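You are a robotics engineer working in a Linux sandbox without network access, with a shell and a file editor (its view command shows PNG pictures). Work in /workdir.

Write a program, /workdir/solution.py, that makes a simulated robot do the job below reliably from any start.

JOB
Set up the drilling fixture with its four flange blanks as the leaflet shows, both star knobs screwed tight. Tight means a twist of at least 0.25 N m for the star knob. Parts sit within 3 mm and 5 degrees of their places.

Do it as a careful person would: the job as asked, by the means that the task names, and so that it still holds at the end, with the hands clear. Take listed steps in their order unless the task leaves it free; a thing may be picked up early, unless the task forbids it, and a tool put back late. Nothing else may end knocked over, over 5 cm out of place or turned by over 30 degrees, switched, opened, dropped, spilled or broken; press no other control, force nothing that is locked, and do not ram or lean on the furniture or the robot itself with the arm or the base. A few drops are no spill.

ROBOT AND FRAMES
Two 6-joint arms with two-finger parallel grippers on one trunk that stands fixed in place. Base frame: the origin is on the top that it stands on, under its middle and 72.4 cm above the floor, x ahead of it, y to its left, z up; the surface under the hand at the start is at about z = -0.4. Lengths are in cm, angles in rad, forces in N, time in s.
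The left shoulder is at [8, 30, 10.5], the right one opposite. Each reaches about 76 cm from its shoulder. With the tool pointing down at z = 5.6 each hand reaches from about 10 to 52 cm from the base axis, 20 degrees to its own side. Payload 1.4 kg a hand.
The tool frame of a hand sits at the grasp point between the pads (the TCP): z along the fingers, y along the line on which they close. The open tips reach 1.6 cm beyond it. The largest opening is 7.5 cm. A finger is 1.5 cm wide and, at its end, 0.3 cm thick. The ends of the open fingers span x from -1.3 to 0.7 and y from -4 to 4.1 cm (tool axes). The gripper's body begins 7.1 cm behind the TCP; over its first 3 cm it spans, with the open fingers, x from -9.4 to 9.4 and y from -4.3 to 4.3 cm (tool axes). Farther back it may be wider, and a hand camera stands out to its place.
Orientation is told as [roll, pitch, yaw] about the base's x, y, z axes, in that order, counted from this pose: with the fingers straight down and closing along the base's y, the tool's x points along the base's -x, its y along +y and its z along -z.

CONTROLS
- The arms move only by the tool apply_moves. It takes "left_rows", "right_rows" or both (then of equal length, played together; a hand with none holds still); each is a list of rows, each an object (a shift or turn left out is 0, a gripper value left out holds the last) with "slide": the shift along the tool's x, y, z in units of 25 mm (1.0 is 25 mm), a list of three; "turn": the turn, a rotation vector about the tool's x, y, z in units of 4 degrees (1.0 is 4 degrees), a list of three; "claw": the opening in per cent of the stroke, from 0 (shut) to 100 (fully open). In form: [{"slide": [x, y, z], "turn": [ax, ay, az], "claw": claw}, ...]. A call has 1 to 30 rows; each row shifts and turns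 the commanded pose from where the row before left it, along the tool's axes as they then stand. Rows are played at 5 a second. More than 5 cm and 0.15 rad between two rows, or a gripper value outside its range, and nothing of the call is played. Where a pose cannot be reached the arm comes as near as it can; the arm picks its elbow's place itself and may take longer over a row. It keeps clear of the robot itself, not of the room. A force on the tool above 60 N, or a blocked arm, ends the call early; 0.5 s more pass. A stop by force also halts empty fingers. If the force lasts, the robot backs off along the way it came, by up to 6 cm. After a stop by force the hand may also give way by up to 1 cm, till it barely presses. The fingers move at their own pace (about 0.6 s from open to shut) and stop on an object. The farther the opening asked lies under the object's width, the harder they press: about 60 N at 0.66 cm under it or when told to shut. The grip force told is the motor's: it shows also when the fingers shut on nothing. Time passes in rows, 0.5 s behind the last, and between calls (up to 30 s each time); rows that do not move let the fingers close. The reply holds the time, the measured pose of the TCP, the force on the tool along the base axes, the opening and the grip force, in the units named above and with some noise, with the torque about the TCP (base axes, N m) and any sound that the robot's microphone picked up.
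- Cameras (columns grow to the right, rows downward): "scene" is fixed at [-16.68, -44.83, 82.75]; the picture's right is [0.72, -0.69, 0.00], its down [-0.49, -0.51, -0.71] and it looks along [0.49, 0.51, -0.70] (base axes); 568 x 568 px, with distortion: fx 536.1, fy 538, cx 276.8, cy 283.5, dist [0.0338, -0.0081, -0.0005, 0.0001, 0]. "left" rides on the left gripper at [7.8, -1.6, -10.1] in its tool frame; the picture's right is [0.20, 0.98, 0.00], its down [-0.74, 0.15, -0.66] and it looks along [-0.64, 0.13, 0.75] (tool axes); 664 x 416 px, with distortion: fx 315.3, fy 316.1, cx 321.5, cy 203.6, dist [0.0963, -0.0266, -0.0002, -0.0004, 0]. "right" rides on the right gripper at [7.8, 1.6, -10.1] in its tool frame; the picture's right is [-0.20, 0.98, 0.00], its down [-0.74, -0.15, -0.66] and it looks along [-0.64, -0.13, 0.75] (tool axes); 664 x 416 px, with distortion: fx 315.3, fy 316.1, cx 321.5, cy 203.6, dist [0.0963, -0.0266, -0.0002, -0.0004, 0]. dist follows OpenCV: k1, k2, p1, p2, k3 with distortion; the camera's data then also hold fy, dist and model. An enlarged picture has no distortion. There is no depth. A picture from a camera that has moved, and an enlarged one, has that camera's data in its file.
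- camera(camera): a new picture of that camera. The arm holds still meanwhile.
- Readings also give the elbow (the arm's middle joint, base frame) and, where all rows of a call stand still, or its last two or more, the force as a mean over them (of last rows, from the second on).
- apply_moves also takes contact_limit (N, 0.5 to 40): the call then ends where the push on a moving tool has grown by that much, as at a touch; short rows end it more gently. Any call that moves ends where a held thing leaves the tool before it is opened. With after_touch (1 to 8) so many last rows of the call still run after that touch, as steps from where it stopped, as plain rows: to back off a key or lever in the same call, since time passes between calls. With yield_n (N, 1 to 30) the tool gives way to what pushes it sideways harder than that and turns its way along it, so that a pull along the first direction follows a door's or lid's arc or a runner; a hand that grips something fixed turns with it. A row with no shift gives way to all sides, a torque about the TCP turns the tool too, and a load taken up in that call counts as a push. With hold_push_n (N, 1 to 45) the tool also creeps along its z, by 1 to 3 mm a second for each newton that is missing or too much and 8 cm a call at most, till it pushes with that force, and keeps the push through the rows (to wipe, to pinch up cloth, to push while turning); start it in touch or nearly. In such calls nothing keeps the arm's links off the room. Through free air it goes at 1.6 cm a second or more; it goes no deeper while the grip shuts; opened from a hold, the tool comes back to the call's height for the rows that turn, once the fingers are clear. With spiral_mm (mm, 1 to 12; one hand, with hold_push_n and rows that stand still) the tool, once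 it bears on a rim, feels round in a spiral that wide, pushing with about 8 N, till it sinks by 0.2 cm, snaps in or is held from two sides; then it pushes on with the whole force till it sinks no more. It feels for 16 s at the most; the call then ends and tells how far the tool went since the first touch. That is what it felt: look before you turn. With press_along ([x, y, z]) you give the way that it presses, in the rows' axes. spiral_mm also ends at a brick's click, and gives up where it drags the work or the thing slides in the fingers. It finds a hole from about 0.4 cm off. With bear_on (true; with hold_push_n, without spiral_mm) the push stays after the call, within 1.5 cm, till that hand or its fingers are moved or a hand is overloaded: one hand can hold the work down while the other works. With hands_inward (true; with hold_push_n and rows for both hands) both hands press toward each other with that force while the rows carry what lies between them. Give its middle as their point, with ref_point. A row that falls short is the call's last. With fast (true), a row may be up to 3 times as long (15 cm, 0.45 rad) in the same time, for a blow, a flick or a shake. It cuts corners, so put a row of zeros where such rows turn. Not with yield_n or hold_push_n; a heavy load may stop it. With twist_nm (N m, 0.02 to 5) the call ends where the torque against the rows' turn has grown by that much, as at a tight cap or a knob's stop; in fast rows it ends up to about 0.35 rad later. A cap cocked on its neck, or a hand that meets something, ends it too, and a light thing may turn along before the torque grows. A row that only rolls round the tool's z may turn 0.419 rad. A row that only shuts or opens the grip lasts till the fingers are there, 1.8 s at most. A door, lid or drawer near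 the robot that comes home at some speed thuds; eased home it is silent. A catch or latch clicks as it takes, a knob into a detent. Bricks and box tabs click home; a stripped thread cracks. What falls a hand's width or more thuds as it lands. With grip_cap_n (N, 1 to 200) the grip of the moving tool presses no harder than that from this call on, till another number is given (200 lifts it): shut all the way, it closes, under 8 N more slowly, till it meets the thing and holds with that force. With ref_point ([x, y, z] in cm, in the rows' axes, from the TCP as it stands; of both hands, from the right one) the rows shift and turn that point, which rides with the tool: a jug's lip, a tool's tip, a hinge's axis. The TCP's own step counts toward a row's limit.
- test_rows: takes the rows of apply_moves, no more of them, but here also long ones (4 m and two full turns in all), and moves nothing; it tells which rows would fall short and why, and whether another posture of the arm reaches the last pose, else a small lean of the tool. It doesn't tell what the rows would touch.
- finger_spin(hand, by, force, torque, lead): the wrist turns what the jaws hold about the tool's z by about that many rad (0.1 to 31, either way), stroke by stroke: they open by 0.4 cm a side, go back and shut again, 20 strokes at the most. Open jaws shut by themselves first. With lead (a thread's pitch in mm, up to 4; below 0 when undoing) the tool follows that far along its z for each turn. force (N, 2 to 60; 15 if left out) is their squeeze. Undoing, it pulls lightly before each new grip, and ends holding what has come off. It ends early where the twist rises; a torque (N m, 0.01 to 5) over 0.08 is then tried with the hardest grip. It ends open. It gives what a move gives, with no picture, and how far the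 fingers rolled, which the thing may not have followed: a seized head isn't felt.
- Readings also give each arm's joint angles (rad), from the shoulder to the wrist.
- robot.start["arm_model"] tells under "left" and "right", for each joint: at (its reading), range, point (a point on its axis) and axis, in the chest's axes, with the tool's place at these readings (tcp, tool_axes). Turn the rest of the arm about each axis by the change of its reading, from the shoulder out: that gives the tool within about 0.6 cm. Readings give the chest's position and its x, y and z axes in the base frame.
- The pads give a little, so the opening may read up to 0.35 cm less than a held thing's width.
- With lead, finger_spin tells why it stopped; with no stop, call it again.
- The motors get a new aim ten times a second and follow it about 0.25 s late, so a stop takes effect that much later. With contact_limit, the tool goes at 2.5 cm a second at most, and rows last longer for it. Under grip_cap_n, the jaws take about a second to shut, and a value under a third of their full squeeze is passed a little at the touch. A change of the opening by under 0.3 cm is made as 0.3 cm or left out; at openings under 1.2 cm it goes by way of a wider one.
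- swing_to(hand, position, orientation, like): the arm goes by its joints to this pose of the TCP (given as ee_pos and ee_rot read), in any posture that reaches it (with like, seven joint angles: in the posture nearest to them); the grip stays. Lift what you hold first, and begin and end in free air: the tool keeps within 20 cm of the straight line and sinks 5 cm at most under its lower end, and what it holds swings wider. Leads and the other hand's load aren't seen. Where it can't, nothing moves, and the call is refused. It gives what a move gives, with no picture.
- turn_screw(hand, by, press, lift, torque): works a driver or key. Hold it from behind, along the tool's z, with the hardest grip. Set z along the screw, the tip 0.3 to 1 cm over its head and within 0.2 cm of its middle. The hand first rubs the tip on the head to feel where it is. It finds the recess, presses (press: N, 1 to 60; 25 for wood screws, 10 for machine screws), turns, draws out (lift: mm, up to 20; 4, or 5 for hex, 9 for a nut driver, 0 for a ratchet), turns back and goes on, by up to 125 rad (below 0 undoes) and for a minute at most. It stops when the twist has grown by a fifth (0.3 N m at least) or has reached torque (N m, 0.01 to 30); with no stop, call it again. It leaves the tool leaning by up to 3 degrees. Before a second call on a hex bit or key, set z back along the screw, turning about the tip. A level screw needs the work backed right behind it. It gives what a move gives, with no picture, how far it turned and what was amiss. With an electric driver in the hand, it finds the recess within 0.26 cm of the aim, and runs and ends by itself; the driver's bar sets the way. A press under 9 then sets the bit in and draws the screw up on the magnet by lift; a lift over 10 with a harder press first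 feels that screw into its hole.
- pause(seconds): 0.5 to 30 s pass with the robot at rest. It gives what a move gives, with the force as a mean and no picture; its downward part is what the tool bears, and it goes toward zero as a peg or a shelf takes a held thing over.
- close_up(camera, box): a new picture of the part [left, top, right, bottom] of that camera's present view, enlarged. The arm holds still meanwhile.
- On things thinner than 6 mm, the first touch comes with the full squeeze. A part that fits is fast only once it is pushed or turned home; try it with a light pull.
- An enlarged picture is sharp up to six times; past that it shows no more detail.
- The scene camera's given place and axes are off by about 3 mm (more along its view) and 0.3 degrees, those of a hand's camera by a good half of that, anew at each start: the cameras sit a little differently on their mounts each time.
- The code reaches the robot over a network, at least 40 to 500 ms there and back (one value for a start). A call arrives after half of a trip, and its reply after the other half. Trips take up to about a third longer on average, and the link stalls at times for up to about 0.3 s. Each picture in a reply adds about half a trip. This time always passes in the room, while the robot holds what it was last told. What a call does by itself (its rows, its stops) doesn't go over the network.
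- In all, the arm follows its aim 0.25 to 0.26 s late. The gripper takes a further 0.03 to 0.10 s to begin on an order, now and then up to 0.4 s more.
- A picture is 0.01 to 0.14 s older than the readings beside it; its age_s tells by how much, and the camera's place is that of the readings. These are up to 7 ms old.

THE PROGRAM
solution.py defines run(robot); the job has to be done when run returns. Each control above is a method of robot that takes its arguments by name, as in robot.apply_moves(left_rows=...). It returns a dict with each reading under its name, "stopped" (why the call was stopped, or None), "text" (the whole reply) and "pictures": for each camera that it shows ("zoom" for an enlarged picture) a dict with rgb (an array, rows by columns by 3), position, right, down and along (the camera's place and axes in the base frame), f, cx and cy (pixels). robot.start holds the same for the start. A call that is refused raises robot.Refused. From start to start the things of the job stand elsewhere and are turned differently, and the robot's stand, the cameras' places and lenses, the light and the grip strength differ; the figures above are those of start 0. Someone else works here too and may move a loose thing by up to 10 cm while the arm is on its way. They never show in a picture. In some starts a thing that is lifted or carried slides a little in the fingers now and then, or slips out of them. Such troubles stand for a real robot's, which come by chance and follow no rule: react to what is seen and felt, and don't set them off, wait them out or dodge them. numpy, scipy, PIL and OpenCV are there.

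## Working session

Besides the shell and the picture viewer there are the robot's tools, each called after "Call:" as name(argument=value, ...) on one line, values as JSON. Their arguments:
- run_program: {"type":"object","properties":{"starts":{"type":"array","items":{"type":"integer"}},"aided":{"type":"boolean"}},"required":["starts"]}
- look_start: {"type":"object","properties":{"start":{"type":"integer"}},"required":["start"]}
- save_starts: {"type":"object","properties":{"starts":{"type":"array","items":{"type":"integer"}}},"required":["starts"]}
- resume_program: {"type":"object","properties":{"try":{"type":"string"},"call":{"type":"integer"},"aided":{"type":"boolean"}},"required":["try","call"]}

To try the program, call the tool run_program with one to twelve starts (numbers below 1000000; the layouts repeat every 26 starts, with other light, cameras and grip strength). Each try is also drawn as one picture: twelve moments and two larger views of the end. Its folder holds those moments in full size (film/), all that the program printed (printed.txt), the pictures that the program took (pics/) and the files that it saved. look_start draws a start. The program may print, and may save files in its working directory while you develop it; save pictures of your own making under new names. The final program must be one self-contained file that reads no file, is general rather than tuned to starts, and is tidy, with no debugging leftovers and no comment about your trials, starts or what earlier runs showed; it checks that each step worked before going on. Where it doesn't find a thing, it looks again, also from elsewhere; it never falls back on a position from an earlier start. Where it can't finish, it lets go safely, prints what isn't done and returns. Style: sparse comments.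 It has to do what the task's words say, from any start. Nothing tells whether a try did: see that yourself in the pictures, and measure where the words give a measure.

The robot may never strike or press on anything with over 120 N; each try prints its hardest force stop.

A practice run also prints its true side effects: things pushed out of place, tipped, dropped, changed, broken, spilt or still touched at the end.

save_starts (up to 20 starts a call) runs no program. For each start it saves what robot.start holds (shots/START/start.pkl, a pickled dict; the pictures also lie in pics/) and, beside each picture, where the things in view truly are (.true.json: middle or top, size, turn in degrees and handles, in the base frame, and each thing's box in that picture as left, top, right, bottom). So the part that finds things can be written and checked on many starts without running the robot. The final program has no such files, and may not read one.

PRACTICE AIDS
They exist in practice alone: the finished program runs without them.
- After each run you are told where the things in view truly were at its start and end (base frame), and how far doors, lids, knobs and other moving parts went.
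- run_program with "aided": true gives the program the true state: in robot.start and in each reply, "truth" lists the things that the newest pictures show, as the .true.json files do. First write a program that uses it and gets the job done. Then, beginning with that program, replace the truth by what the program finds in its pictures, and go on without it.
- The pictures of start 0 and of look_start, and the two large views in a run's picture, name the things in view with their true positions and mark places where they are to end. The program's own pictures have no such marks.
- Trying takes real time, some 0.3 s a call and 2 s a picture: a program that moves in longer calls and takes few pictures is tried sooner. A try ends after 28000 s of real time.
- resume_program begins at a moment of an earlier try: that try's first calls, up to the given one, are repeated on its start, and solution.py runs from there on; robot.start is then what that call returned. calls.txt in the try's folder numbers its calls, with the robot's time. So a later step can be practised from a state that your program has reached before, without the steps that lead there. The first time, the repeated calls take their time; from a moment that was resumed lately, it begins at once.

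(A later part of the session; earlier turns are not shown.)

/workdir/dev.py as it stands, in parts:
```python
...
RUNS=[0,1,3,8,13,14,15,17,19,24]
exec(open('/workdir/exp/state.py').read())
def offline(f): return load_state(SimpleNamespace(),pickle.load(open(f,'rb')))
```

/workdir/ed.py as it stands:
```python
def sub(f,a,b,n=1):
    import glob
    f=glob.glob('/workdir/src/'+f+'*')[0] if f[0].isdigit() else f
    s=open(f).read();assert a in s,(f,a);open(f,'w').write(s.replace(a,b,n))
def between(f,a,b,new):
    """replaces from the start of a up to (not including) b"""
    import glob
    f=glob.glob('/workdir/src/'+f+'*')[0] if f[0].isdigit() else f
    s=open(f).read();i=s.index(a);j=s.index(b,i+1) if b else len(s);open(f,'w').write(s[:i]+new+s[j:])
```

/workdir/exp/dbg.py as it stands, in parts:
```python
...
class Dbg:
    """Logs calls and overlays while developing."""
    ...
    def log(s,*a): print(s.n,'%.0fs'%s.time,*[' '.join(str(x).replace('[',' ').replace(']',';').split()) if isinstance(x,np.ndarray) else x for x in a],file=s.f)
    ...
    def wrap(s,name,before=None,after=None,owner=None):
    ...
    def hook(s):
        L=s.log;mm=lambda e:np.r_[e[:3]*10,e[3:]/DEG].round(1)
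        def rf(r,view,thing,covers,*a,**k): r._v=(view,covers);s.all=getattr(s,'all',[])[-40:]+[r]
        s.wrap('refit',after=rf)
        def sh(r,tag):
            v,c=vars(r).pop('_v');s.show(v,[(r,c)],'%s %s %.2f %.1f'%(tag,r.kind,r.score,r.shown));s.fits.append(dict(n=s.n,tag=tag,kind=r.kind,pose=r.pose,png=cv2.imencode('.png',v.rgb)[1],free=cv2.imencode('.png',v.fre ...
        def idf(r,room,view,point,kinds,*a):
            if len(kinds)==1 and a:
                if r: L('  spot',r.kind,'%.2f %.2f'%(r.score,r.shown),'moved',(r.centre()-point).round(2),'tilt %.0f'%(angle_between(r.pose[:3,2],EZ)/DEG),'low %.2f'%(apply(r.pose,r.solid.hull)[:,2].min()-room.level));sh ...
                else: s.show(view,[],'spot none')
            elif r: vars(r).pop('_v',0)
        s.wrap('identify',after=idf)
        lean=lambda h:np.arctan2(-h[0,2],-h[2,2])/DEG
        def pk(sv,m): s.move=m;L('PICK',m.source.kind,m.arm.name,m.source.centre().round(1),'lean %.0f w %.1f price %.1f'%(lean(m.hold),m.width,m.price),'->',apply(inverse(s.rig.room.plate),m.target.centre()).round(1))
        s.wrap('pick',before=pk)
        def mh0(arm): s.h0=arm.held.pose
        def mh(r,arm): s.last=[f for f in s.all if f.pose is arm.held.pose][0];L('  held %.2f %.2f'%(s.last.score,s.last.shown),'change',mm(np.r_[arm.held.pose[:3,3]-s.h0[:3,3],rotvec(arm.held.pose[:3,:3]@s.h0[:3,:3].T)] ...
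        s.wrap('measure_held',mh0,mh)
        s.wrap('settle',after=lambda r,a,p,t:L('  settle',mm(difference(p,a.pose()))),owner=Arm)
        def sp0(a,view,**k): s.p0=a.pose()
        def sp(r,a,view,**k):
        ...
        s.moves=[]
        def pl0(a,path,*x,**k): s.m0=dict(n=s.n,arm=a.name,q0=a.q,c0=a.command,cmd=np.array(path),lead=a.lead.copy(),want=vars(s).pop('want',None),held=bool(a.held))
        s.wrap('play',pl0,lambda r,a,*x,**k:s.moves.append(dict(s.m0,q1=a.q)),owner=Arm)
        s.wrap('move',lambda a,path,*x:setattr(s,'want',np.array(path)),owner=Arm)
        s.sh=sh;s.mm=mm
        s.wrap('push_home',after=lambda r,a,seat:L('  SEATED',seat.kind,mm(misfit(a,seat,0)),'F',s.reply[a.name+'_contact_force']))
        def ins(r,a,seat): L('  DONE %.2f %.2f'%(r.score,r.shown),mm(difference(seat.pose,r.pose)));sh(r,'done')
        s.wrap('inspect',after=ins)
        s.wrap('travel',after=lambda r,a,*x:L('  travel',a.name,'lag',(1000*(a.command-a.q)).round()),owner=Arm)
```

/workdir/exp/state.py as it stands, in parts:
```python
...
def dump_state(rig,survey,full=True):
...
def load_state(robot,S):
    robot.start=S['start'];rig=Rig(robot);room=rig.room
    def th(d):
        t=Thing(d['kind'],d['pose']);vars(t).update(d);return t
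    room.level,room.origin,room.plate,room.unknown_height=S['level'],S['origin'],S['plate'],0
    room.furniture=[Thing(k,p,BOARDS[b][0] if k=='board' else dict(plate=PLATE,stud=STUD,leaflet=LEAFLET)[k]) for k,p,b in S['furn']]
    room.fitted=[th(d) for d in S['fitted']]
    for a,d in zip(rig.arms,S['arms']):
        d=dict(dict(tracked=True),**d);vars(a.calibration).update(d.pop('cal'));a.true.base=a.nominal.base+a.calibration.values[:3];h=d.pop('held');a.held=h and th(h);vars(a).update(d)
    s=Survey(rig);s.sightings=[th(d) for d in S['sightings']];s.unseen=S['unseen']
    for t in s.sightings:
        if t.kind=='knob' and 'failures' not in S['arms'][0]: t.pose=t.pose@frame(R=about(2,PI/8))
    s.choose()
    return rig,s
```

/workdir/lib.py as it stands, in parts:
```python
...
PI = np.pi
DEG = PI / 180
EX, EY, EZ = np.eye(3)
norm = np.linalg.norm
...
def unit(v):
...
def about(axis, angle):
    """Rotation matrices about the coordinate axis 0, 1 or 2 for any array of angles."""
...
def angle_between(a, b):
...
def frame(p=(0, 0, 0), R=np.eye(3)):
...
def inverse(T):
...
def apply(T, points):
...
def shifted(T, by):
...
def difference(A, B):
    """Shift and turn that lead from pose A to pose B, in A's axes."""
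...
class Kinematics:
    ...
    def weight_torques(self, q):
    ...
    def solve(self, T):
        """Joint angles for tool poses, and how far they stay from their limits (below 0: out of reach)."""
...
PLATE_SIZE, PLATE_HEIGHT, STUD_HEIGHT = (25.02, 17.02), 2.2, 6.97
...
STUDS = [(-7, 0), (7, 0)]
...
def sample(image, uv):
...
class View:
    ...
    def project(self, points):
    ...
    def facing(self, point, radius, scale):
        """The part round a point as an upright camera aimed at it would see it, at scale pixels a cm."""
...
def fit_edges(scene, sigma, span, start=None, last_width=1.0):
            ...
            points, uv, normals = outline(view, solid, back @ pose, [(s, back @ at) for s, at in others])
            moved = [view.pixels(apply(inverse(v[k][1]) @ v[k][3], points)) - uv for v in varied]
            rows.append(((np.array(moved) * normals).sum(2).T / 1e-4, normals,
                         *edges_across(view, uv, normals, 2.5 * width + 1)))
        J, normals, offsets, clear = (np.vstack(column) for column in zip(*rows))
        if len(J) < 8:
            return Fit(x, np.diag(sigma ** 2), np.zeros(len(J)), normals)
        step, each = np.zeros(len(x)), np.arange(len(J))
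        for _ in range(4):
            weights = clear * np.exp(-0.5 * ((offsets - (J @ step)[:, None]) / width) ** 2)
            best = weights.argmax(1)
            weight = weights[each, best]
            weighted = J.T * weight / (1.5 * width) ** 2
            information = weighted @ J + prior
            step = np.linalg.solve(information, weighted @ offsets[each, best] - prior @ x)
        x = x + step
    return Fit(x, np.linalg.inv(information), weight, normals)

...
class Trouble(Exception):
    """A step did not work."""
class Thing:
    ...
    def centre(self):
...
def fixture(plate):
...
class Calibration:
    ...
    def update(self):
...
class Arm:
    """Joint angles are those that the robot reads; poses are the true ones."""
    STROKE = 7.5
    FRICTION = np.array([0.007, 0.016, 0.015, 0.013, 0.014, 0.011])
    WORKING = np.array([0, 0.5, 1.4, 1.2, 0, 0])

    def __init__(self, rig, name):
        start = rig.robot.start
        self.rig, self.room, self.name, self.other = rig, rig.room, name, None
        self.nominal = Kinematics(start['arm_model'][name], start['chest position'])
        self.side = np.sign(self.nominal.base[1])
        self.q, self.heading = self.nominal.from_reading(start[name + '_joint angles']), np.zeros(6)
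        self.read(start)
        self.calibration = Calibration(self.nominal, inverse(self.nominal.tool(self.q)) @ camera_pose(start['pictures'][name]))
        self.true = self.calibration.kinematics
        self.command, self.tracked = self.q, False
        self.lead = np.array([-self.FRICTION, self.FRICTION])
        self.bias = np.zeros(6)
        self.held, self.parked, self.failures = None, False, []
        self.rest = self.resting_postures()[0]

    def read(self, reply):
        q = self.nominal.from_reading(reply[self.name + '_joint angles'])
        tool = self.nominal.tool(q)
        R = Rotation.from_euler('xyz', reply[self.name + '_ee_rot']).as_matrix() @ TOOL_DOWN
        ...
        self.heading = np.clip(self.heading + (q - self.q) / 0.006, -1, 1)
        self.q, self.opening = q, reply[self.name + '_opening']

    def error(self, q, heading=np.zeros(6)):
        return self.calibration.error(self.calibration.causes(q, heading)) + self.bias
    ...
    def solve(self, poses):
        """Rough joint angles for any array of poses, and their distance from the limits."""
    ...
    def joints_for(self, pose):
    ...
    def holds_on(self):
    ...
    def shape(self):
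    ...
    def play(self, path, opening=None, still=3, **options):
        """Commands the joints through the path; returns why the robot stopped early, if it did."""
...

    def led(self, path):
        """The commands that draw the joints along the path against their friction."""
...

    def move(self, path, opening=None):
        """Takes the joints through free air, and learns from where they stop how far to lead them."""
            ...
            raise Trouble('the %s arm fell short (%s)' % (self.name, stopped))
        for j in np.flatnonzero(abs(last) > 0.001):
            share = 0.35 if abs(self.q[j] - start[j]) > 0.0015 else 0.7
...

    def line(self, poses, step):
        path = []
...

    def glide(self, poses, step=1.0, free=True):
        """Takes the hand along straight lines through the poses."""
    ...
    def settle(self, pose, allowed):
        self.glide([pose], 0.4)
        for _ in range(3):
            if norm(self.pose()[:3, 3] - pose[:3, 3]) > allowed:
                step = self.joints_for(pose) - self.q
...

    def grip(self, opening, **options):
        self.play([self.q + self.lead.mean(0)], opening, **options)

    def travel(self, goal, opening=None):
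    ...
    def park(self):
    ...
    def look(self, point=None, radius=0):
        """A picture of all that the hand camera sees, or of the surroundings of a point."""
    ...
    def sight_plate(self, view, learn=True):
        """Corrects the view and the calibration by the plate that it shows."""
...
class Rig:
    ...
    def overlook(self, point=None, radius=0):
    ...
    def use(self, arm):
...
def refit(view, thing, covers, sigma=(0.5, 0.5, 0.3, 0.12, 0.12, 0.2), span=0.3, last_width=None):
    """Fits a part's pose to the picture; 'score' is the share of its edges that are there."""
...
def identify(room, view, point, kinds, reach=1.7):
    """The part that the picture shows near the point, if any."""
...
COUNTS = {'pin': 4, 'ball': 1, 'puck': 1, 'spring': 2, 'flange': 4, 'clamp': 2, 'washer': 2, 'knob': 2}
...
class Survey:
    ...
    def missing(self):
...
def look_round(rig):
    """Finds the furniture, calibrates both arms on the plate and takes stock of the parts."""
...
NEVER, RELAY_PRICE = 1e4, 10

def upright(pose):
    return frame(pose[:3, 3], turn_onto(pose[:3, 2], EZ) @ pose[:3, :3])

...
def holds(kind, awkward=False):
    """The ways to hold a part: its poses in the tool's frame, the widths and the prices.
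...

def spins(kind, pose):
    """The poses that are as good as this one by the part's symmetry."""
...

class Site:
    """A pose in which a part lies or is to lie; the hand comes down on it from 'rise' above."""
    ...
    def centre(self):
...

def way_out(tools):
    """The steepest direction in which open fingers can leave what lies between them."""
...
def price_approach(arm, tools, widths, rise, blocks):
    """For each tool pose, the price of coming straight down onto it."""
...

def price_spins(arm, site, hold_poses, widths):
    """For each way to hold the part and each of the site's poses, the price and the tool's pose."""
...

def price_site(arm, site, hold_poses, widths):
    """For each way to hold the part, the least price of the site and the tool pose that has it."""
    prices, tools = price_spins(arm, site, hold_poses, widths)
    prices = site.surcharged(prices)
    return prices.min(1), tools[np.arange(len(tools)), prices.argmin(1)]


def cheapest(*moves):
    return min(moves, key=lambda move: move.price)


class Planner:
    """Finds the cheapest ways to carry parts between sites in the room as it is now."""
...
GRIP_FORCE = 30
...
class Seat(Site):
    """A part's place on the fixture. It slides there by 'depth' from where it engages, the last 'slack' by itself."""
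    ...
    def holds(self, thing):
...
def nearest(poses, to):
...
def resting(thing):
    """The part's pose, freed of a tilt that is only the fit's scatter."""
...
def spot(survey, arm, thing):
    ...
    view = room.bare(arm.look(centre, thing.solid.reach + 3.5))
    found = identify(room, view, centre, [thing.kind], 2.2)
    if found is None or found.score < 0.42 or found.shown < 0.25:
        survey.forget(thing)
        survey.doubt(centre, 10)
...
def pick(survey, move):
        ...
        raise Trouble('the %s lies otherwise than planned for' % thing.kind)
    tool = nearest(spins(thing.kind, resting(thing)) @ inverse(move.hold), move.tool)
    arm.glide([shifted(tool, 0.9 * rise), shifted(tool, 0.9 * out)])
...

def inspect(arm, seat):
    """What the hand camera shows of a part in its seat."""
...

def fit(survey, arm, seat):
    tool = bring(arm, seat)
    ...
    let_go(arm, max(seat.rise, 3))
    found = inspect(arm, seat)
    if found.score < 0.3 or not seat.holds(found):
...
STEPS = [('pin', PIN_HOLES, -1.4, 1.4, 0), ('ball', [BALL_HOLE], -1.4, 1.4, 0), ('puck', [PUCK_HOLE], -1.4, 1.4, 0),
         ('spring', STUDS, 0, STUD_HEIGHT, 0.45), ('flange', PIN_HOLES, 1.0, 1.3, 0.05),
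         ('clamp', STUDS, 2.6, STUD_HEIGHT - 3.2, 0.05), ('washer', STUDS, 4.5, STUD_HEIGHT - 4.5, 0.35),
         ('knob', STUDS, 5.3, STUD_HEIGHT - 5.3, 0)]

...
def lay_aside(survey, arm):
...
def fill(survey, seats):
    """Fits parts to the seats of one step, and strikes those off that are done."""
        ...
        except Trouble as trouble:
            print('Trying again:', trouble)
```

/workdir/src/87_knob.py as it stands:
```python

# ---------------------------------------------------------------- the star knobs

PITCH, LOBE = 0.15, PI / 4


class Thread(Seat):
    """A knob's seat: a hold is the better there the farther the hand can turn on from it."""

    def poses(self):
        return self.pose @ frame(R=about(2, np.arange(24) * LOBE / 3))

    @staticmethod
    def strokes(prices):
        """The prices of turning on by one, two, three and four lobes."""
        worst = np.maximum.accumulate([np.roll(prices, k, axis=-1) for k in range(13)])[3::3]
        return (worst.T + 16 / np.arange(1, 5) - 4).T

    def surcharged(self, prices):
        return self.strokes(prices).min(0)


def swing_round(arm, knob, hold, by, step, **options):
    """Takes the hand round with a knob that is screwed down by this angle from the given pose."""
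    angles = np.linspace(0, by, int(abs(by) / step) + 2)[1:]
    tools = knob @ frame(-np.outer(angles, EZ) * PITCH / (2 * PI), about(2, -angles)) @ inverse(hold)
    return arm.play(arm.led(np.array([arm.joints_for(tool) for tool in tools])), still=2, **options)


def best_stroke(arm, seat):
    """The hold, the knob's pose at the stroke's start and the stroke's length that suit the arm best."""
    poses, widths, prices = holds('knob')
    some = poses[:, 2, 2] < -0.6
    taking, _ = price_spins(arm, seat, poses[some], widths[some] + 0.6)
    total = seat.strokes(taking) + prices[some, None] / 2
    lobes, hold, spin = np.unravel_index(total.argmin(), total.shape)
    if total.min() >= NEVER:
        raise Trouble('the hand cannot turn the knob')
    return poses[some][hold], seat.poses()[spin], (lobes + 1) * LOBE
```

View /tmp/a.png

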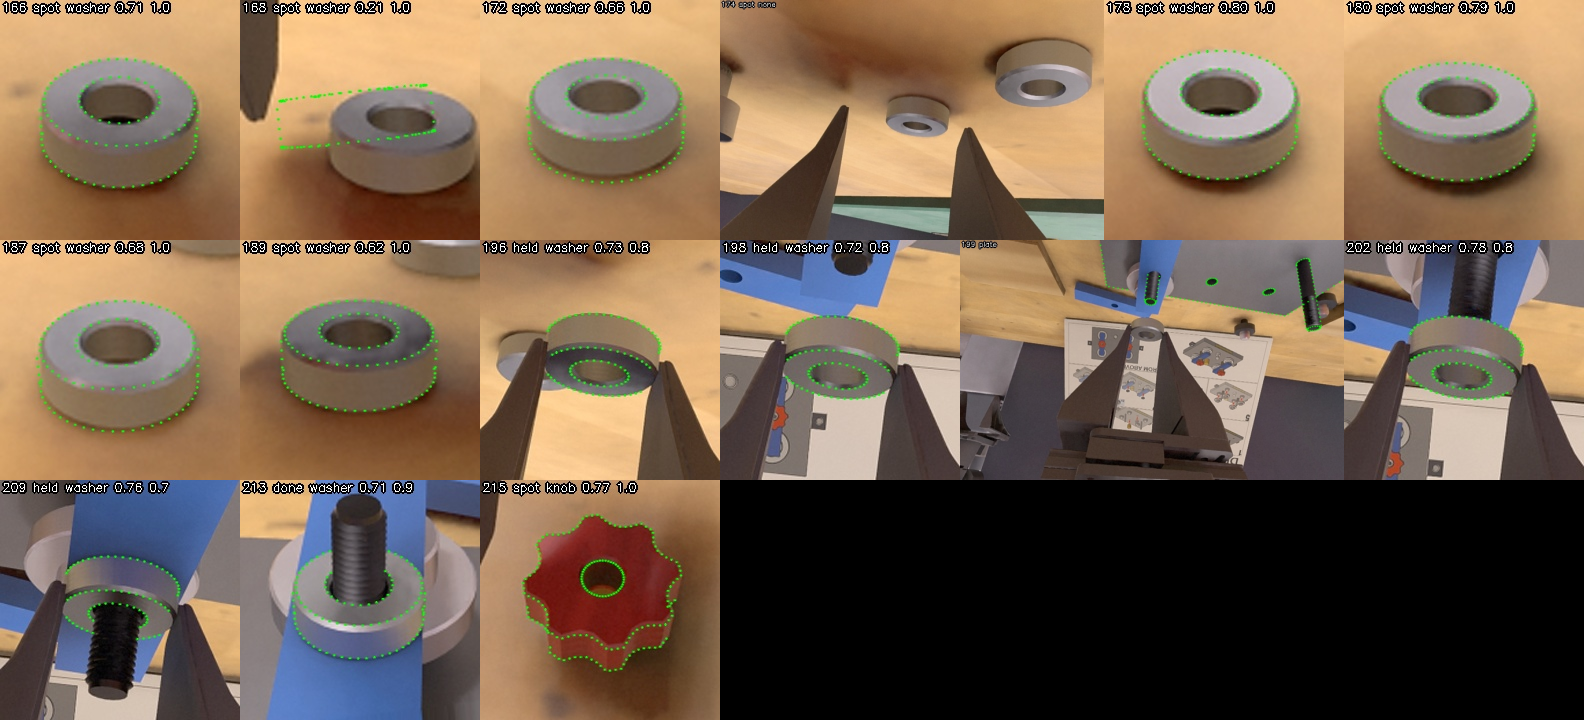

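```bash
cd /workdir && cat > t_l.py <<'EOF'
from dev import *
import glob,collections
rig,s=offline('runs/012_start24/state.pkl');K=rig.arms[0].nominal
G=collections.defaultdict(list)
for f in sorted(glob.glob(sys.argv[1] if len(sys.argv)>1 else 'runs/*/moves.pkl')):
    for m in pickle.load(open(f,'rb')):
        if m['want'] is None or abs(m['q1']-m['want'][-1]).max()>.05: continue
        p=np.vstack([m['q0'],m['want']]);d=p[-1]-p[max(-len(p),-3)];ok=(abs(d)>.02)&(np.sign(d)==np.sign(p[-1]-p[-2]))&(abs(p[-1]-p[-2])>.001)
        G[f.split('start')[1].split('/')[0]+m['arm']].append([abs(K.weight_torques(m['q1'])),np.where(ok,m['cmd'][-1]-m['q1'],np.nan),np.sign(d)])
for g,R in G.items():
    R=np.array(R)
    if len(R)<40: continue
    print(g,len(R))
    for j in range(6):
        o=[]
        for sg in(1,-1):
            u=(R[:,2,j]==sg)&np.isfinite(R[:,1,j]);t,l=R[u,0,j],1000*R[u,1,j]
            A=np.c_[t*0+1,t];x=np.linalg.solve(A.T@A+np.diag([0,.01]),A.T@l)
            o.append('n%3d t %.1f-%.1f  %.1f %+.1f t  sd %.1f (%.1f)'%(len(t),t.min(),t.max(),*x,(l-A@x).std(),l.std()))
        print(' ',j,' | '.join(o))
EOF
python t_l.py
```

```text
0left 312
  0 n  9 t 0.0-0.0  7.7 +0.0 t  sd 9.9 (9.9) | n 14 t 0.0-0.0  -6.1 +0.0 t  sd 6.6 (6.6)
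  1 n 75 t 1.9-11.5  16.3 +0.8 t  sd 13.3 (13.5) | n 20 t 2.0-8.0  -6.9 -1.2 t  sd 4.3 (4.9)
  2 n133 t 2.8-5.5  104.0 -11.3 t  sd 27.2 (28.3) | n 26 t 4.7-5.5  -120.3 +19.0 t  sd 6.0 (6.6)
  3 n 33 t 0.0-0.6  25.8 -18.6 t  sd 6.8 (7.5) | n 82 t 0.0-0.9  -7.7 -25.9 t  sd 6.4 (7.9)
  4 n 12 t 0.0-0.1  27.7 +132.6 t  sd 19.8 (21.2) | n 13 t 0.0-0.3  -36.3 +36.4 t  sd 20.7 (21.1)
  5 n  9 t 0.0-0.0  13.0 +0.3 t  sd 2.5 (2.5) | n 32 t 0.0-0.0  -29.4 +5.4 t  sd 23.5 (23.5)
0right 46
  0 n  3 t 0.0-0.0  -12.7 +0.0 t  sd 10.5 (10.5) | n 10 t 0.0-0.0  -16.9 +0.0 t  sd 13.4 (13.4)
  1 n 14 t 8.5-11.4  71.7 -2.4 t  sd 20.8 (20.8) | n  5 t 7.9-11.0  -74.0 +4.3 t  sd 13.1 (14.1)
  2 n  9 t 5.1-5.8  -26.2 +6.6 t  sd 4.0 (4.3) | n  5 t 5.2-5.8  12.1 -4.9 t  sd 3.7 (3.9)
  3 n  8 t 0.4-0.8  14.4 -10.2 t  sd 5.1 (5.3) | n 11 t 0.4-0.8  -16.2 -3.0 t  sd 8.2 (8.2)
  4 n  4 t 0.0-0.3  10.4 +34.2 t  sd 4.9 (6.9) | n  4 t 0.0-0.2  -10.9 -63.5 t  sd 2.3 (7.8)
  5 n  4 t 0.0-0.0  6.5 +2.5 t  sd 5.7 (5.7) | n  4 t 0.0-0.0  -8.9 -1.3 t  sd 1.4 (1.4)
24left 227
  0 n 23 t 0.0-0.0  6.1 +0.0 t  sd 4.2 (4.2) | n 17 t 0.0-0.0  -3.8 +0.0 t  sd 3.2 (3.2)
  1 n 60 t 2.9-12.7  2.7 +1.8 t  sd 6.6 (8.4) | n 25 t 1.8-7.4  3.1 -4.9 t  sd 6.1 (10.1)
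  2 n 85 t 4.5-6.0  40.8 -5.5 t  sd 6.8 (7.1) | n 18 t 5.2-6.1  50.1 -13.3 t  sd 12.3 (12.9)
  3 n 20 t 0.1-0.7  16.4 -6.6 t  sd 3.9 (4.1) | n 97 t 0.0-1.2  -11.8 -12.0 t  sd 7.8 (8.6)
  4 n 14 t 0.0-0.1  9.6 +2.2 t  sd 3.1 (3.1) | n 15 t 0.0-0.5  -12.7 -11.8 t  sd 2.6 (3.0)
  5 n 31 t 0.0-0.0  11.1 -7.2 t  sd 4.1 (4.1) | n 22 t 0.0-0.0  -12.9 -7.1 t  sd 3.4 (3.4)
24right 105
  0 n 21 t 0.0-0.0  5.5 +0.0 t  sd 2.3 (2.3) | n 18 t 0.0-0.0  -5.2 +0.0 t  sd 1.6 (1.6)
  1 n 48 t 3.0-9.9  2.0 +1.9 t  sd 7.2 (8.2) | n 18 t 2.9-8.9  -1.7 -3.0 t  sd 6.6 (7.9)
  2 n 36 t 4.5-5.9  21.8 -2.2 t  sd 7.7 (7.8) | n 29 t 4.2-5.9  -47.3 +4.2 t  sd 5.5 (5.7)
  3 n 18 t 0.0-0.9  16.5 +1.7 t  sd 4.3 (4.3) | n 40 t 0.1-1.0  -18.6 +9.5 t  sd 4.4 (4.9)
  4 n 18 t 0.0-0.3  12.1 +28.1 t  sd 5.0 (5.6) | n 26 t 0.0-0.4  -12.2 -11.9 t  sd 2.7 (2.9)
  5 n 12 t 0.0-0.0  11.5 +3.6 t  sd 3.4 (3.4) | n 30 t 0.0-0.0  -11.4 +10.3 t  sd 2.5 (2.5)
```

```bash
cd /workdir && cat > /tmp/p.py <<'EOF'
import sys;sys.path.insert(0,'/workdir')
from ed import *
sub('60',"    FRICTION = np.array([0.007, 0.016, 0.015, 0.013, 0.014, 0.011])\n","    FRICTION = np.array([0.006, 0.004, 0.004, 0.012, 0.012, 0.011])\n    LOAD_FRICTION = np.array([0, 0.0021, 0.0021, 0.005, 0.01, 0])\n")
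sub('60',"np.array([-self.FRICTION, self.FRICTION])","np.outer([-1, 1], np.ones(6))")
between('60','    def led(self','    def move(self','''    def friction(self, q):
        """How far the joints trail their commands."""
        return self.FRICTION + self.LOAD_FRICTION * abs(self.nominal.weight_torques(q))

    def led(self, path):
        """The commands that draw the joints along the path against their friction."""
        way = np.clip(np.diff(np.vstack([self.q, path]), axis=0) / 0.001, -1, 1)
        leads = (self.lead.mean(0) + way * (self.lead[1] - self.lead[0]) / 2) * [self.friction(q) for q in path]
        return np.clip(path + leads, self.true.low + 0.002, self.true.high - 0.002)

''')
between('60','        for j in np.flatnonzero(abs(last)','    def line(self','''        misses = np.clip((path[-1] - self.q) / self.friction(self.q), -0.6, 0.6)
        for j in np.flatnonzero(abs(last) > 0.001):
            self.lead[int(last[j] > 0), j] += misses[j] * (0.35 if abs(self.q[j] - start[j]) > 0.0015 else 0.7)
        self.lead = np.clip(self.lead, [[-2.4], [0.1]], [[-0.1], [2.4]])

''')
sub('60',"self.play([self.q + self.lead.mean(0)], opening, **options)","self.play(self.led([self.q]), opening, **options)")
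sub('60',"        for _ in range(3):\n            if norm(self.pose()","        for _ in range(4):\n            if norm(self.pose()")
between('80','def spins','class Site','')
between('80','    def poses(self)','def way_out','''    def poses(self):
        """The poses that are as good as this one by the part's symmetry."""
        if self.kind == 'clamp' or self.kind == 'knob' and self.thing:
            return spun(self.pose, 2 if self.kind == 'clamp' else 8)
        axis = self.pose[:3, 2]
        level = unit(np.cross(EZ, axis) + 1e-6 * np.cross(axis, EX))
        return spun(frame(self.pose[:3, 3], np.array([np.cross(level, axis), level, axis]).T), 24)


''')
sub('80',"def upright(pose):","def spun(pose, count):\n    return pose @ frame(R=about(2, 2 * PI * np.arange(count) / count))\n\n\ndef upright(pose):")
between('80','def price_spins','def cheapest','''def price_site(arm, site, hold_poses, widths):
    """For each way to hold the part, the least price of the site and the tool pose that has it."""
    tools = site.poses()[None] @ inverse(hold_poses)[:, None]
    prices = np.full(tools.shape[:2], NEVER)
    sensible = (tools[..., 2, 2] < -0.35) & (abs(tools[..., 2, 1]) < 0.73)
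    blocks = arm.room.blocks(without=[site.thing])
    prices[sensible] = price_approach(arm, tools[sensible], np.broadcast_to(widths[:, None], prices.shape)[sensible],
                                      site.rise, blocks) + 20 * tools[sensible][:, 2, 1] ** 2
    return prices.min(1), tools[np.arange(len(tools)), prices.argmin(1)]


''')
sub('85',"nearest(spins(thing.kind, resting(thing)) @","nearest(Site(thing.kind, resting(thing), thing).poses() @",2)
sub('85',"""    found = identify(room, view, centre, [thing.kind], 2.2)
    if found is None or found.score < 0.42 or found.shown < 0.25:
""","""    found = refit(view.facing(centre, 1.5 * thing.solid.reach, 24), thing, room.near(thing))
    if found.score < 0.62:
        found = max(found, identify(room, view, centre, [thing.kind], 2.2) or found, key=lambda t: t.merit)
    if found.score < 0.42 or found.shown < 0.25:
""")
between('85','def inspect','def fit(','''def inspect(arm, thing):
    """What the hand camera shows of a part on the fixture."""
    arm.sight_plate(arm.look(), learn=False)
    near = arm.look(thing.centre(), thing.solid.reach + 1.5).facing(thing.centre(), thing.solid.reach + 1, 30)
    starts = [thing.pose]
    if thing.kind == 'knob':
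        starts = [thing.pose @ frame(z * EZ, about(2, turn)) for z in (0, 0.4, -0.4) for turn in (0, -0.26, 0.26)]
    return max((refit(near, Thing(thing.kind, pose), arm.room.near(thing), (0.1, 0.1, 0.3, 0.03, 0.03, 0.15), 0.25)
                for pose in starts), key=lambda found: found.score)


''')
sub('85',"found = inspect(arm, seat)","found = inspect(arm, Thing(seat.kind, seat.pose))")
sub('90',"('knob', STUDS, 5.3, STUD_HEIGHT - 5.3, 0)]","('knob', STUDS, THREAD_START, STUD_HEIGHT - THREAD_START, 0.1)]")
open('/workdir/src/87_knob.py','w').write('''

# ---------------------------------------------------------------- the star knobs

PITCH, LOBE = 0.15, PI / 4
THREAD_START, KNOB_DOWN = 6.15, 5.3
SNUG, TIGHT = 0.3, 0.48


def best_stroke(arm, knob):
    """The hold and the stroke, of one to four lobes, that suit the arm best for turning the knob."""
    poses, _, prices = holds('knob')
    some, starts = np.flatnonzero(poses[:, 2, 2] < -0.6), spun(knob.pose, 24)
    tools = (starts[None] @ inverse(poses[some])[:, None]).reshape(-1, 4, 4)
    each = price_approach(arm, tools, np.full(len(tools), Turner.OPEN - 1), Turner.RISE, arm.room.blocks(without=[knob]))
    worst = np.maximum.accumulate([np.roll(each.reshape(-1, 24), k, axis=1) for k in range(13)])[3::3, :, ::3]
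    total = worst + prices[some, None] / 2 + 16 / np.arange(1, 5)[:, None, None]
    lobes, hold, start = np.unravel_index(total.argmin(), total.shape)
    return SimpleNamespace(price=total.min(), arm=arm, hold=poses[some[hold]], start=starts[3 * start], angle=(lobes + 1) * LOBE)


class Turner:
    """Screws down a knob that sits on its stud, stroke by stroke."""
    OPEN, RISE = 5.4, 2.5

    def __init__(self, rig, knob):
        self.rig, self.knob, self.arm, self.stroke = rig, knob, None, None

    def gap(self):
        return self.knob.pose[2, 3] - self.rig.room.plate[2, 3] - KNOB_DOWN

    def reach(self):
        """Looks how high the knob is and how its lobes stand, and puts the open fingers round it."""
        for _ in range(3):
            self.stroke = cheapest(*(best_stroke(arm, self.knob) for arm in ([self.arm] if self.arm else self.rig.arms)))
            if self.stroke.price >= NEVER:
                raise Trouble('no hand can turn the knob')
            arm = self.arm = self.stroke.arm
            self.rig.use(arm)
            arm.travel(arm.joints_for(shifted(self.tools(0.0), self.RISE * EZ)), self.OPEN)
            found = inspect(arm, self.knob)
            seen = inverse(self.stroke.start) @ found.pose
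            if found.score < 0.35 or norm(seen[:2, 3]) > 0.4:
                raise Trouble('the knob does not show on its stud')
            turn = wrap(np.arctan2(seen[1, 0], seen[0, 0]), LOBE)
            self.knob.pose = self.stroke.start = self.stroke.start @ frame(seen[2, 3] * EZ, about(2, turn))
            if abs(turn) < 0.1:
                break
        arm.settle(self.tools(0.0), 0.15)

    def knob_poses(self, angles):
        return self.stroke.start @ frame(-np.multiply.outer(angles, EZ) * PITCH / (2 * PI), about(2, -angles))

    def tools(self, angles):
        return self.knob_poses(angles) @ inverse(self.stroke.hold)

    def swing(self, first, last, press=0.0, **options):
        tools = shifted(self.tools(np.linspace(first, last, int(abs(last - first) / 0.125) + 2)[1:]), -press * EZ)
        stopped = self.arm.play(self.arm.led([self.arm.joints_for(tool) for tool in tools]), still=2, **options)
        if stopped and 'torque' not in stopped:
            raise Trouble('the hand was held up at the knob (%s)' % stopped)
        return stopped

    def run_down(self, press):
        """Gives the knob some turns; returns whether it has begun to bear."""
        for _ in range(int(np.clip(self.gap() + 0.2, 0.25, 0.5) / PITCH * 2 * PI / self.stroke.angle) + 1):
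            self.arm.grip(0, grip_cap_n=GRIP_FORCE)
            if self.swing(0, self.stroke.angle, press, twist_nm=SNUG):
                return True
            self.arm.grip(self.OPEN)
            self.knob.pose = self.stroke.start = shifted(self.stroke.start, -self.stroke.angle * PITCH / (2 * PI) * EZ)
            self.swing(self.stroke.angle, 0)
        return False

    def twist(self):
        """The torque on the hand about the stud, the joints' friction included."""
        return (self.arm.torque + np.cross(self.arm.pose()[:3, 3] - self.knob.pose[:3, 3], self.arm.force) / 100)[2]

    def pull_tight(self):
        """Turns on in small steps; returns the twist that the knob bears beyond what the empty hand feels."""
        angles = np.linspace(0, LOBE, 16)
        idle = []
        for first, last in zip(angles[:3], angles[1:]):
            self.swing(first, last)
            idle.append(self.twist())
        self.swing(angles[3], 0)
        self.arm.grip(0, grip_cap_n=200)
        felt = [0]
        for first, last in zip(angles, angles[1:]):
            self.swing(first, last)
            felt.append(self.twist() - np.median(idle))
            if min(felt[-2:]) > TIGHT or felt[-1] > 1.5 * TIGHT:
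                return felt[-1]
        return min(felt[-2:])

    def withdraw(self):
        if self.arm:
            self.arm.grip(self.OPEN)
            self.arm.glide([shifted(self.arm.pose(), max(self.tools(0.0)[2, 3] + self.RISE - self.arm.pose()[2, 3], 0) * EZ)], free=False)

    def tighten(self):
        bears, press, last_gap = False, 0.2, np.inf
        for _ in range(12):
            try:
                self.reach()
                if bears and self.gap() < 0.2:
                    twist = self.pull_tight()
                    if twist > TIGHT:
                        return twist
                else:
                    press = 0.2 if self.gap() < last_gap - 0.15 else min(press + 0.3, 1.1)
                    last_gap = self.gap()
                    bears = self.run_down(press)
            except Trouble as trouble:
                print('Trying again:', trouble)
                if self.arm:
                    self.arm.failures.append(self.arm.pose())
            finally:
                with contextlib.suppress(Trouble):
                    self.withdraw()
        raise Trouble('a knob does not come tight')
''')
open('/workdir/src/95_run.py','w').write('''

def stand_clear(survey, arm):
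    """Lays down what the hand still holds and takes the arm out of the way."""
    for _ in range(3):
        with contextlib.suppress(Trouble):
            if arm.holds_on():
                lay_aside(survey, arm)
            if not arm.parked:
                arm.park()


def run(robot):
    rig, survey, tight = Rig(robot), None, 0
    try:
        survey = look_round(rig)
        for kind, places, *measures in STEPS:
            fill(survey, [Seat(rig.room.plate, kind, at, *measures) for at in places])
        for knob in [thing for thing in rig.room.fitted if thing.kind == 'knob']:
            print('A star knob is tight at %.2f N m.' % Turner(rig, knob).tighten())
            tight += 1
    except Trouble as trouble:
        left = {kind: count - sum(thing.kind == kind for thing in rig.room.fitted) for kind, count in COUNTS.items()}
        print('Stopped: %s.' % trouble)
        print('Not done:', ', '.join(['fit %d x %s' % (count, kind) for kind, count in left.items() if count] +
                                     ['tighten %d x knob' % (COUNTS['knob'] - tight)]))
    for arm in rig.arms:
        stand_clear(survey, arm)
''')
sub('90',"            print('Trying again:', trouble)\n","            print('Trying again:', trouble)\n    if seats:\n        raise Trouble('a %s could not be fitted' % seats[0].kind)\n")
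sub('60',"        self.q, self.opening = q, reply[self.name + '_opening']\n","        self.q, self.opening = q, reply[self.name + '_opening']\n        self.force, self.torque = reply[self.name + '_contact_force'], reply[self.name + '_torque']\n")
# debugging harness
between('exp/dbg.py',"        def idf(","        lean=lambda","""        def spo(sv,a,t,f=globals()['spot']):
            s.all=[];p=t.centre();room=sv.room
            try: return f(sv,a,t)
            finally:
                r=([x for x in s.all if x.pose is t.pose]+s.all[:1])[0]
                L('  spot',r.kind,'%.2f %.2f'%(r.score,r.shown),'moved',(r.centre()-p).round(2),'tilt %.0f'%(angle_between(r.pose[:3,2],EZ)/DEG),'low %.2f'%(apply(r.pose,r.solid.hull)[:,2].min()-room.level));sh(r,'spot')
        globals()['spot']=spo
""")
sub('exp/dbg.py',"r._v=(view,covers);s.all=getattr(s,'all',[])[-40:]+[r]","s.all=getattr(s,'all',[]);s.all=s.all[:1]+s.all[1:][-40:]+[r];s.V={id(x):s.V[id(x)] for x in s.all[:-1]};s.V[id(r)]=(view,covers)")
sub('exp/dbg.py',"v,c=vars(r).pop('_v')","v,c=s.V[id(r)]")
sub('exp/dbg.py',"def ins(r,a,seat): L('  DONE %.2f %.2f'%(r.score,r.shown),","def ins(r,a,seat): L('  DONE %s %.2f %.2f'%(r.kind,r.score,r.shown),")
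sub('exp/dbg.py',"        s.wrap('travel',","""        s.wrap('reach',after=lambda r,t:L('REACH',t.arm.name,'lean %.0f stroke %.0f price %.1f gap %.2f'%(lean(t.stroke.hold),t.stroke.angle/DEG,t.stroke.price,t.gap())),owner=Turner)
        s.wrap('swing',after=lambda r,t,a,b,*x,**k:b>a and L('  swing %.2f twist %.2f'%(b,t.twist()),t.arm.opening,t.arm.force,'off',mm(difference(t.tools(b),t.arm.pose()))),owner=Turner)
        s.wrap('travel',""")
sub('exp/state.py',"vars(a).update(d)","d.pop('lead') if abs(d['lead']).max()<.1 else 0;vars(a).update(d)")
EOF
python /tmp/p.py; cat > exp/full.py <<'EOF'
job=run
def run(robot):
    cv2.setNumThreads(1);t0=time.time();H=SimpleNamespace(survey=None);init=Rig.__init__
    def made(rig,robot):
        init(rig,robot);H.rig=rig;H.D=D=Dbg(rig,9000,14);D.hook()
        def looked(sv,rig):
            H.survey=sv;room=rig.room;pickle.dump(dump_state(rig,sv),open('survey.pkl','wb'));D.log('SURVEY missing',sv.missing(),'real %.0f'%(time.time()-t0))
            leaf=[t for t in room.furniture if t.kind=='leaflet'][0];v=rig.overlook(leaf.centre(),24);g=np.mgrid[29.7:0:150j,-21:21:210j]
            a=sample(v.rgb,v.project(apply(leaf.pose,np.dstack([g[1],g[0],0*g[0]]))));v=rig.overlook(room.plate[:3,3],16);g=np.mgrid[0:-2.2:20j,-12.5:12.5:210j]
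            b=sample(v.rgb,v.project(apply(room.plate,np.dstack([g[1],0*g[0]-8.5,g[0]]))));cv2.imwrite('leaf.jpg',np.vstack([a,b])[...,::-1])
        D.wrap('look_round',after=looked)
        D.wrap('next_move',lambda *a:pickle.dump(dump_state(rig,H.survey,False),open('s%d.pkl'%D.n,'wb')))
    Rig.__init__=made
    try:
        job(robot);cv2.imwrite('end.jpg',H.rig.overlook(H.rig.room.plate[:3,3]+2*EZ,15).rgb[...,::-1])
    except Exception: print(traceback.format_exc())
    if H.survey: pickle.dump(dump_state(H.rig,H.survey),open('state.pkl','wb'))
    pickle.dump(H.D.fits,open('fits.pkl','wb'));pickle.dump(H.D.moves,open('moves.pkl','wb'));print('real',round(time.time()-t0),'cpu',round(time.process_time()))
EOF
python build.py exp/state.py exp/dbg.py exp/full.py; cat > t_k.py <<'EOF'
from dev import *
rig,survey=offline('runs/025_start24/state.pkl');room=rig.room
k=Thing('knob',Seat(room.plate,'knob',STUDS[1],*STEPS[7][2:]).pose);room.fitted.append(k)
t=Turner(rig,k);t.stroke=best_stroke(rig.arms[0],k);print(t.stroke.price,t.stroke.angle,t.tools(0.0).shape,t.tools(np.arange(3.)).shape,rig.arms[0].led([rig.arms[0].q]))
EOF
python t_k.py; python t_plan.py runs/012_start{3,24}/state.pkl; df -h . | tail -1; du -sh runs
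```

```text
4.353120200607932 3.141592653589793 (4, 4) (3, 4, 4) [[-0.756  0.227  1.578  1.295 -0.019  1.376]]
012_start3 pi:l3 pi:r2 pi:r2 piT127:l18>T51 piT51:r3 ba:r2 puT91:r24>T90 puT90:l11 sp:r0 sp:r0 fl:r0 fl:r0 fl:r0 fl:l6 cl:r1 cl:r2 wa:r3 wa:l4 kn:l0 kn:r0 cpu 34
012_start24 pi:l2 pi:l2 pi:l2 pi:l2 ba:l2 pu:l0 sp:l0 sp:l0 fl:l0 fl:l0 fl:l2 fl:r2 cl:l0 cl:l1 wa:l4 wa:l4 kn:l0 kn:l0 cpu 39
/dev/vda        252G  3.2G   78G   4% /
1.5G	runs
```

Call:
run_program(starts=[2,5,9,13])

```text
start 2: the program ran to its end; ended at 1780 s after 1074 calls; force stops 0; side effects: none; picture: runs/026_start2/film.png
truly, at the start (base frame, cm): locating pin middle [41.7, 50.3, 1.7], turned 62.0 degrees; flange blank middle [15.0, -12.1, 0.9], turned 110.0 degrees; locating pin middle [24.4, 5.9, 1.7], turned -72.0 degrees; flange blank middle [33.4, -11.1, 0.9], turned -116.0 degrees; locating pin middle [36.2, 39.1, 1.7], turned -125.0 degrees; flange blank middle [15.3, 3.1, 0.9], turned 132.0 degrees; locating pin middle [40.9, 27.2, 1.7], turned 12.0 degrees; flange blank middle [19.4, -23.0, 0.9], turned -161.0 degrees; tooling ball middle [53.2, 20.1, 2.4], turned 165.0 degrees; lift spring middle [61.8, 24.9, 1.4], turned -42.0 degrees; bridge clamp middle [28.6, -37.2, 0.8], turned 143.0 degrees; thick washer middle [26.5, 20.1, 0.2], turned -35.0 degrees; lift spring middle [30.7, 43.7, 1.4], turned -48.0 degrees; bridge clamp middle [50.0, -5.8, 0.8], turned 88.0 degrees; thick washer middle [36.6, 52.1, 0.2], turned 79.0 degrees; star knob middle [27.8, 35.8, 1.0], turned -36.0 degrees
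truly, at the end (base frame, cm): locating pin middle [32.7, 1.7, 2.5], turned 16.0 degrees; flange blank middle [35.8, 15.3, 4.1], turned 169.0 degrees; flange blank middle [41.4, -0.3, 4.1], turned -116.0 degrees; locating pin middle [44.6, 13.3, 2.5], turned -126.0 degrees; flange blank middle [44.6, 13.3, 4.1], turned -142.0 degrees; locating pin middle [35.8, 15.4, 2.5], turned -7.0 degrees; flange blank middle [32.6, 1.7, 4.1], turned -143.0 degrees; tooling ball middle [34.2, 8.5, 3.2], turned 148.0 degrees; brass setting puck middle [43.0, 6.5, 2.6], turned 18.0 degrees; lift spring middle [37.1, 0.6, 3.6], turned -90.0 degrees; bridge clamp middle [40.2, 14.3, 5.6], turned -13.0 degrees; thick washer middle [37.0, 0.7, 6.9], turned -20.0 degrees; lift spring middle [40.2, 14.3, 3.6], turned -104.0 degrees; bridge clamp middle [37.1, 0.6, 5.6], turned -13.0 degrees; thick washer middle [40.2, 14.3, 6.9], turned 31.0 degrees; star knob middle [37.0, 0.7, 8.5], turned -161.0 degrees
T: the plate does not show
T: the pin does not go home
A star knob is tight at 0.55 N m.
T: the right hand does not get there
A star knob is tight at 0.62 N m.
real 2160 cpu 118

start 5: the program ran to its end; ended at 1728 s after 898 calls; force stops 0; side effects: none; picture: runs/026_start5/film.png
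truly, at the start (base frame, cm): flange blank middle [4.0, -49.9, 0.7], turned 62.0 degrees; locating pin middle [36.9, 2.0, 1.1], turned -98.0 degrees; locating pin middle [48.0, -9.4, 1.4], turned -172.0 degrees; flange blank middle [23.0, -37.2, 0.7], turned -101.0 degrees; locating pin middle [27.2, 12.1, 1.1], turned 140.0 degrees; flange blank middle [46.9, -23.1, 0.7], turned 94.0 degrees; tooling ball middle [43.9, -1.5, 2.2], turned -162.0 degrees; brass setting puck middle [39.6, -27.6, 1.5], turned -83.0 degrees; lift spring middle [58.6, 5.6, 1.1], turned 117.0 degrees; bridge clamp middle [42.2, -55.0, 0.5], turned -154.0 degrees; thick washer middle [50.8, 1.5, 0.0], turned 127.0 degrees; lift spring middle [27.3, 7.2, 1.1], turned 7.0 degrees; bridge clamp middle [26.3, -58.8, 0.5], turned 21.0 degrees; thick washer middle [20.1, -0.9, 0.0], turned 29.0 degrees; star knob middle [27.1, 18.6, 0.8], turned 144.0 degrees; star knob middle [42.3, 30.6, 0.8], turned 22.0 degrees
truly, at the end (base frame, cm): flange blank middle [25.5, -21.1, 3.9], turned 155.0 degrees; flange blank middle [36.0, -8.1, 3.9], turned -69.0 degrees; locating pin middle [34.4, -22.1, 2.2], turned 129.0 degrees; flange blank middle [34.5, -22.1, 3.9], turned -54.0 degrees; flange blank middle [26.9, -7.2, 3.9], turned 52.0 degrees; tooling ball middle [26.2, -14.1, 3.0], turned 169.0 degrees; brass setting puck middle [35.2, -15.1, 2.3], turned -38.0 degrees; lift spring middle [31.4, -7.6, 3.3], turned 103.0 degrees; bridge clamp middle [30.1, -21.6, 5.3], turned 174.0 degrees; thick washer middle [31.4, -7.7, 6.6], turned 142.0 degrees; lift spring middle [29.9, -21.6, 3.3], turned -85.0 degrees; bridge clamp middle [31.5, -7.6, 5.3], turned -6.0 degrees; thick washer middle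 [29.9, -21.6, 6.6], turned -44.0 degrees; star knob middle [30.0, -21.6, 8.2], turned 107.0 degrees; star knob middle [31.4, -7.7, 8.2], turned -59.0 degrees; clamp rest middle [37.4, -42.5, 0.2], turned -96.0 degrees
T: the pin is not where it was
T: the pin does not go home
T: the spring is not where it was
T: the right hand does not get there
A star knob is tight at 0.53 N m.
A star knob is tight at 0.59 N m.
real 2149 cpu 167

start 9: the program ran to its end; ended at 1651 s after 914 calls; force stops 0; side effects: none; picture: runs/026_start9/film.png
truly, at the start (base frame, cm): locating pin middle [31.5, 26.1, 1.0], turned -24.0 degrees; flange blank middle [-1.1, -17.9, 0.2], turned 28.0 degrees; locating pin middle [36.3, 34.5, 1.0], turned 68.0 degrees; flange blank middle [17.3, -18.1, 0.2], turned -27.0 degrees; locating pin middle [43.0, 56.0, 1.0], turned -1.0 degrees; flange blank middle [21.6, 22.3, 0.2], turned -30.0 degrees; locating pin middle [51.9, 16.6, 1.0], turned -123.0 degrees; flange blank middle [15.0, -7.8, 0.2], turned -45.0 degrees; tooling ball middle [57.8, 20.8, 1.7], turned 55.0 degrees; brass setting puck middle [36.1, 27.5, 0.4], turned -102.0 degrees; lift spring middle [20.9, 9.2, 0.7], turned -17.0 degrees; bridge clamp middle [26.9, -33.5, 0.1], turned -119.0 degrees; thick washer middle [28.4, 45.4, -0.5], turned 14.0 degrees; lift spring middle [58.5, 27.3, 0.7], turned -39.0 degrees; bridge clamp middle [29.5, -19.7, 0.1], turned -112.0 degrees; thick washer middle [18.0, 2.2, -0.5], turned -86.0 degrees
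truly, at the end (base frame, cm): flange blank middle [30.3, 0.3, 3.4], turned 27.0 degrees; locating pin middle [42.1, 12.1, 1.8], turned 84.0 degrees; flange blank middle [39.0, -1.6, 3.4], turned 7.0 degrees; locating pin middle [30.3, 0.3, 1.8], turned 176.0 degrees; flange blank middle [33.3, 14.0, 3.4], turned -58.0 degrees; locating pin middle [33.2, 14.0, 1.8], turned -125.0 degrees; flange blank middle [42.1, 12.1, 3.4], turned -29.0 degrees; tooling ball middle [31.8, 7.1, 2.5], turned 23.0 degrees; brass setting puck middle [40.6, 5.3, 1.9], turned 5.0 degrees; lift spring middle [37.6, 13.0, 2.9], turned 42.0 degrees; bridge clamp middle [34.6, -0.7, 4.9], turned 167.0 degrees; thick washer middle [34.7, -0.7, 6.2], turned -32.0 degrees; lift spring middle [34.8, -0.7, 2.9], turned -111.0 degrees; bridge clamp middle [37.7, 13.1, 4.9], turned 168.0 degrees; thick washer middle [37.7, 13.0, 6.2], turned -29.0 degrees; star knob middle [37.7, 13.1, 7.8], turned 96.0 degrees
T: the pin does not go home
T: the left arm fell short (None)
A star knob is tight at 0.61 N m.
A star knob is tight at 0.53 N m.
real 1997 cpu 133

start 13: the program ran to its end; ended at 865 s after 566 calls; force stops 0; side effects: fx locator1 is still touched; picture: runs/026_start13/film.png
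truly, at the start (base frame, cm): locating pin middle [34.9, 34.4, 1.5], turned -1.0 degrees; flange blank middle [6.5, -11.0, 0.8], turned 153.0 degrees; locating pin middle [40.7, 31.1, 1.5], turned 65.0 degrees; flange blank middle [0.6, 12.1, 0.8], turned 35.0 degrees; locating pin middle [32.3, 23.9, 1.5], turned 166.0 degrees; flange blank middle [18.9, 16.9, 0.8], turned 132.0 degrees; locating pin middle [39.1, -9.5, 1.5], turned -24.0 degrees; flange blank middle [13.5, 8.5, 0.8], turned -8.0 degrees; tooling ball middle [71.6, 21.0, 0.8], turned -114.0 degrees; brass setting puck middle [60.8, 35.0, 2.2], turned -95.0 degrees; lift spring middle [48.4, 5.4, 1.3], turned 76.0 degrees; bridge clamp middle [16.4, -18.8, 0.8], turned -133.0 degrees; thick washer middle [43.1, 44.3, 0.1], turned -155.0 degrees; lift spring middle [47.8, 38.9, 1.3], turned -159.0 degrees; bridge clamp middle [23.6, -7.8, 0.7], turned -24.0 degrees; thick washer middle [41.5, 23.9, 0.1], turned 26.0 degrees
truly, at the end (base frame, cm): locating pin middle [40.7, 10.8, 2.3], turned -31.0 degrees; flange blank middle [6.5, -11.0, 0.8], turned 153.0 degrees; locating pin middle [24.2, 26.3, 5.8], turned -29.0 degrees; flange blank middle [0.6, 12.1, 0.8], turned 35.0 degrees; locating pin middle [31.3, 0.4, 2.3], turned 118.0 degrees; locating pin middle [24.7, 6.4, 2.3], turned 139.0 degrees; flange blank middle [13.5, 8.5, 0.8], turned -8.0 degrees; tooling ball middle [71.6, 21.0, 0.8], turned -114.0 degrees; brass setting puck middle [60.8, 35.0, 2.2], turned -95.0 degrees; lift spring middle [48.4, 5.4, 1.3], turned 76.0 degrees; bridge clamp middle [16.4, -18.8, 0.8], turned -133.0 degrees; thick washer middle [43.1, 44.3, 0.1], turned -155.0 degrees; lift spring middle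 [47.8, 38.9, 1.3], turned -159.0 degrees; bridge clamp middle [23.6, -7.8, 0.7], turned -24.0 degrees; thick washer middle [41.5, 23.9, 0.1], turned 26.0 degrees; star knob middle [26.5, 43.8, 0.9], turned 141.0 degrees
T: the pin is not where it was
T: the pin does not go home
T: the pin does not go home
T: the pin does not show between the fingers
T: the pin does not go home
T: the pin does not go home
T: the left hand does not get there
T: the left hand was held up (stopped in row 6 (left hand): the held thing left the tool)
T: the left hand does not get there
T: the pin does not go home
T: the pin does not go home
T: the left hand does not get there
T: the pin does not show between the fingers
T: the pin does not show between the fingers
T: the pin does not show between the fingers
~~~^^^^^^^^^^^^^^^^^^^^^^^^^^^^^^^^^^^^^^^^^^^^^^^^^^^^^^^^^^^^^^^^^^^^^^
  File "solution.py", line 2230, in fill
    print('T:', trouble)
    ~~~~~^^^^^^^^^^^^^^^^^^^^^^^^^^
  File "solution.py", line 2294, in pr
    if s.tr>troubles: s.tr=-99;raise RuntimeError('too many troubles')
                               ^^^^^^^^^^^^^^^^^^^^^^^^^^^^^^^^^^^^^^^
RuntimeError: too many troubles

real 1135 cpu 123
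```

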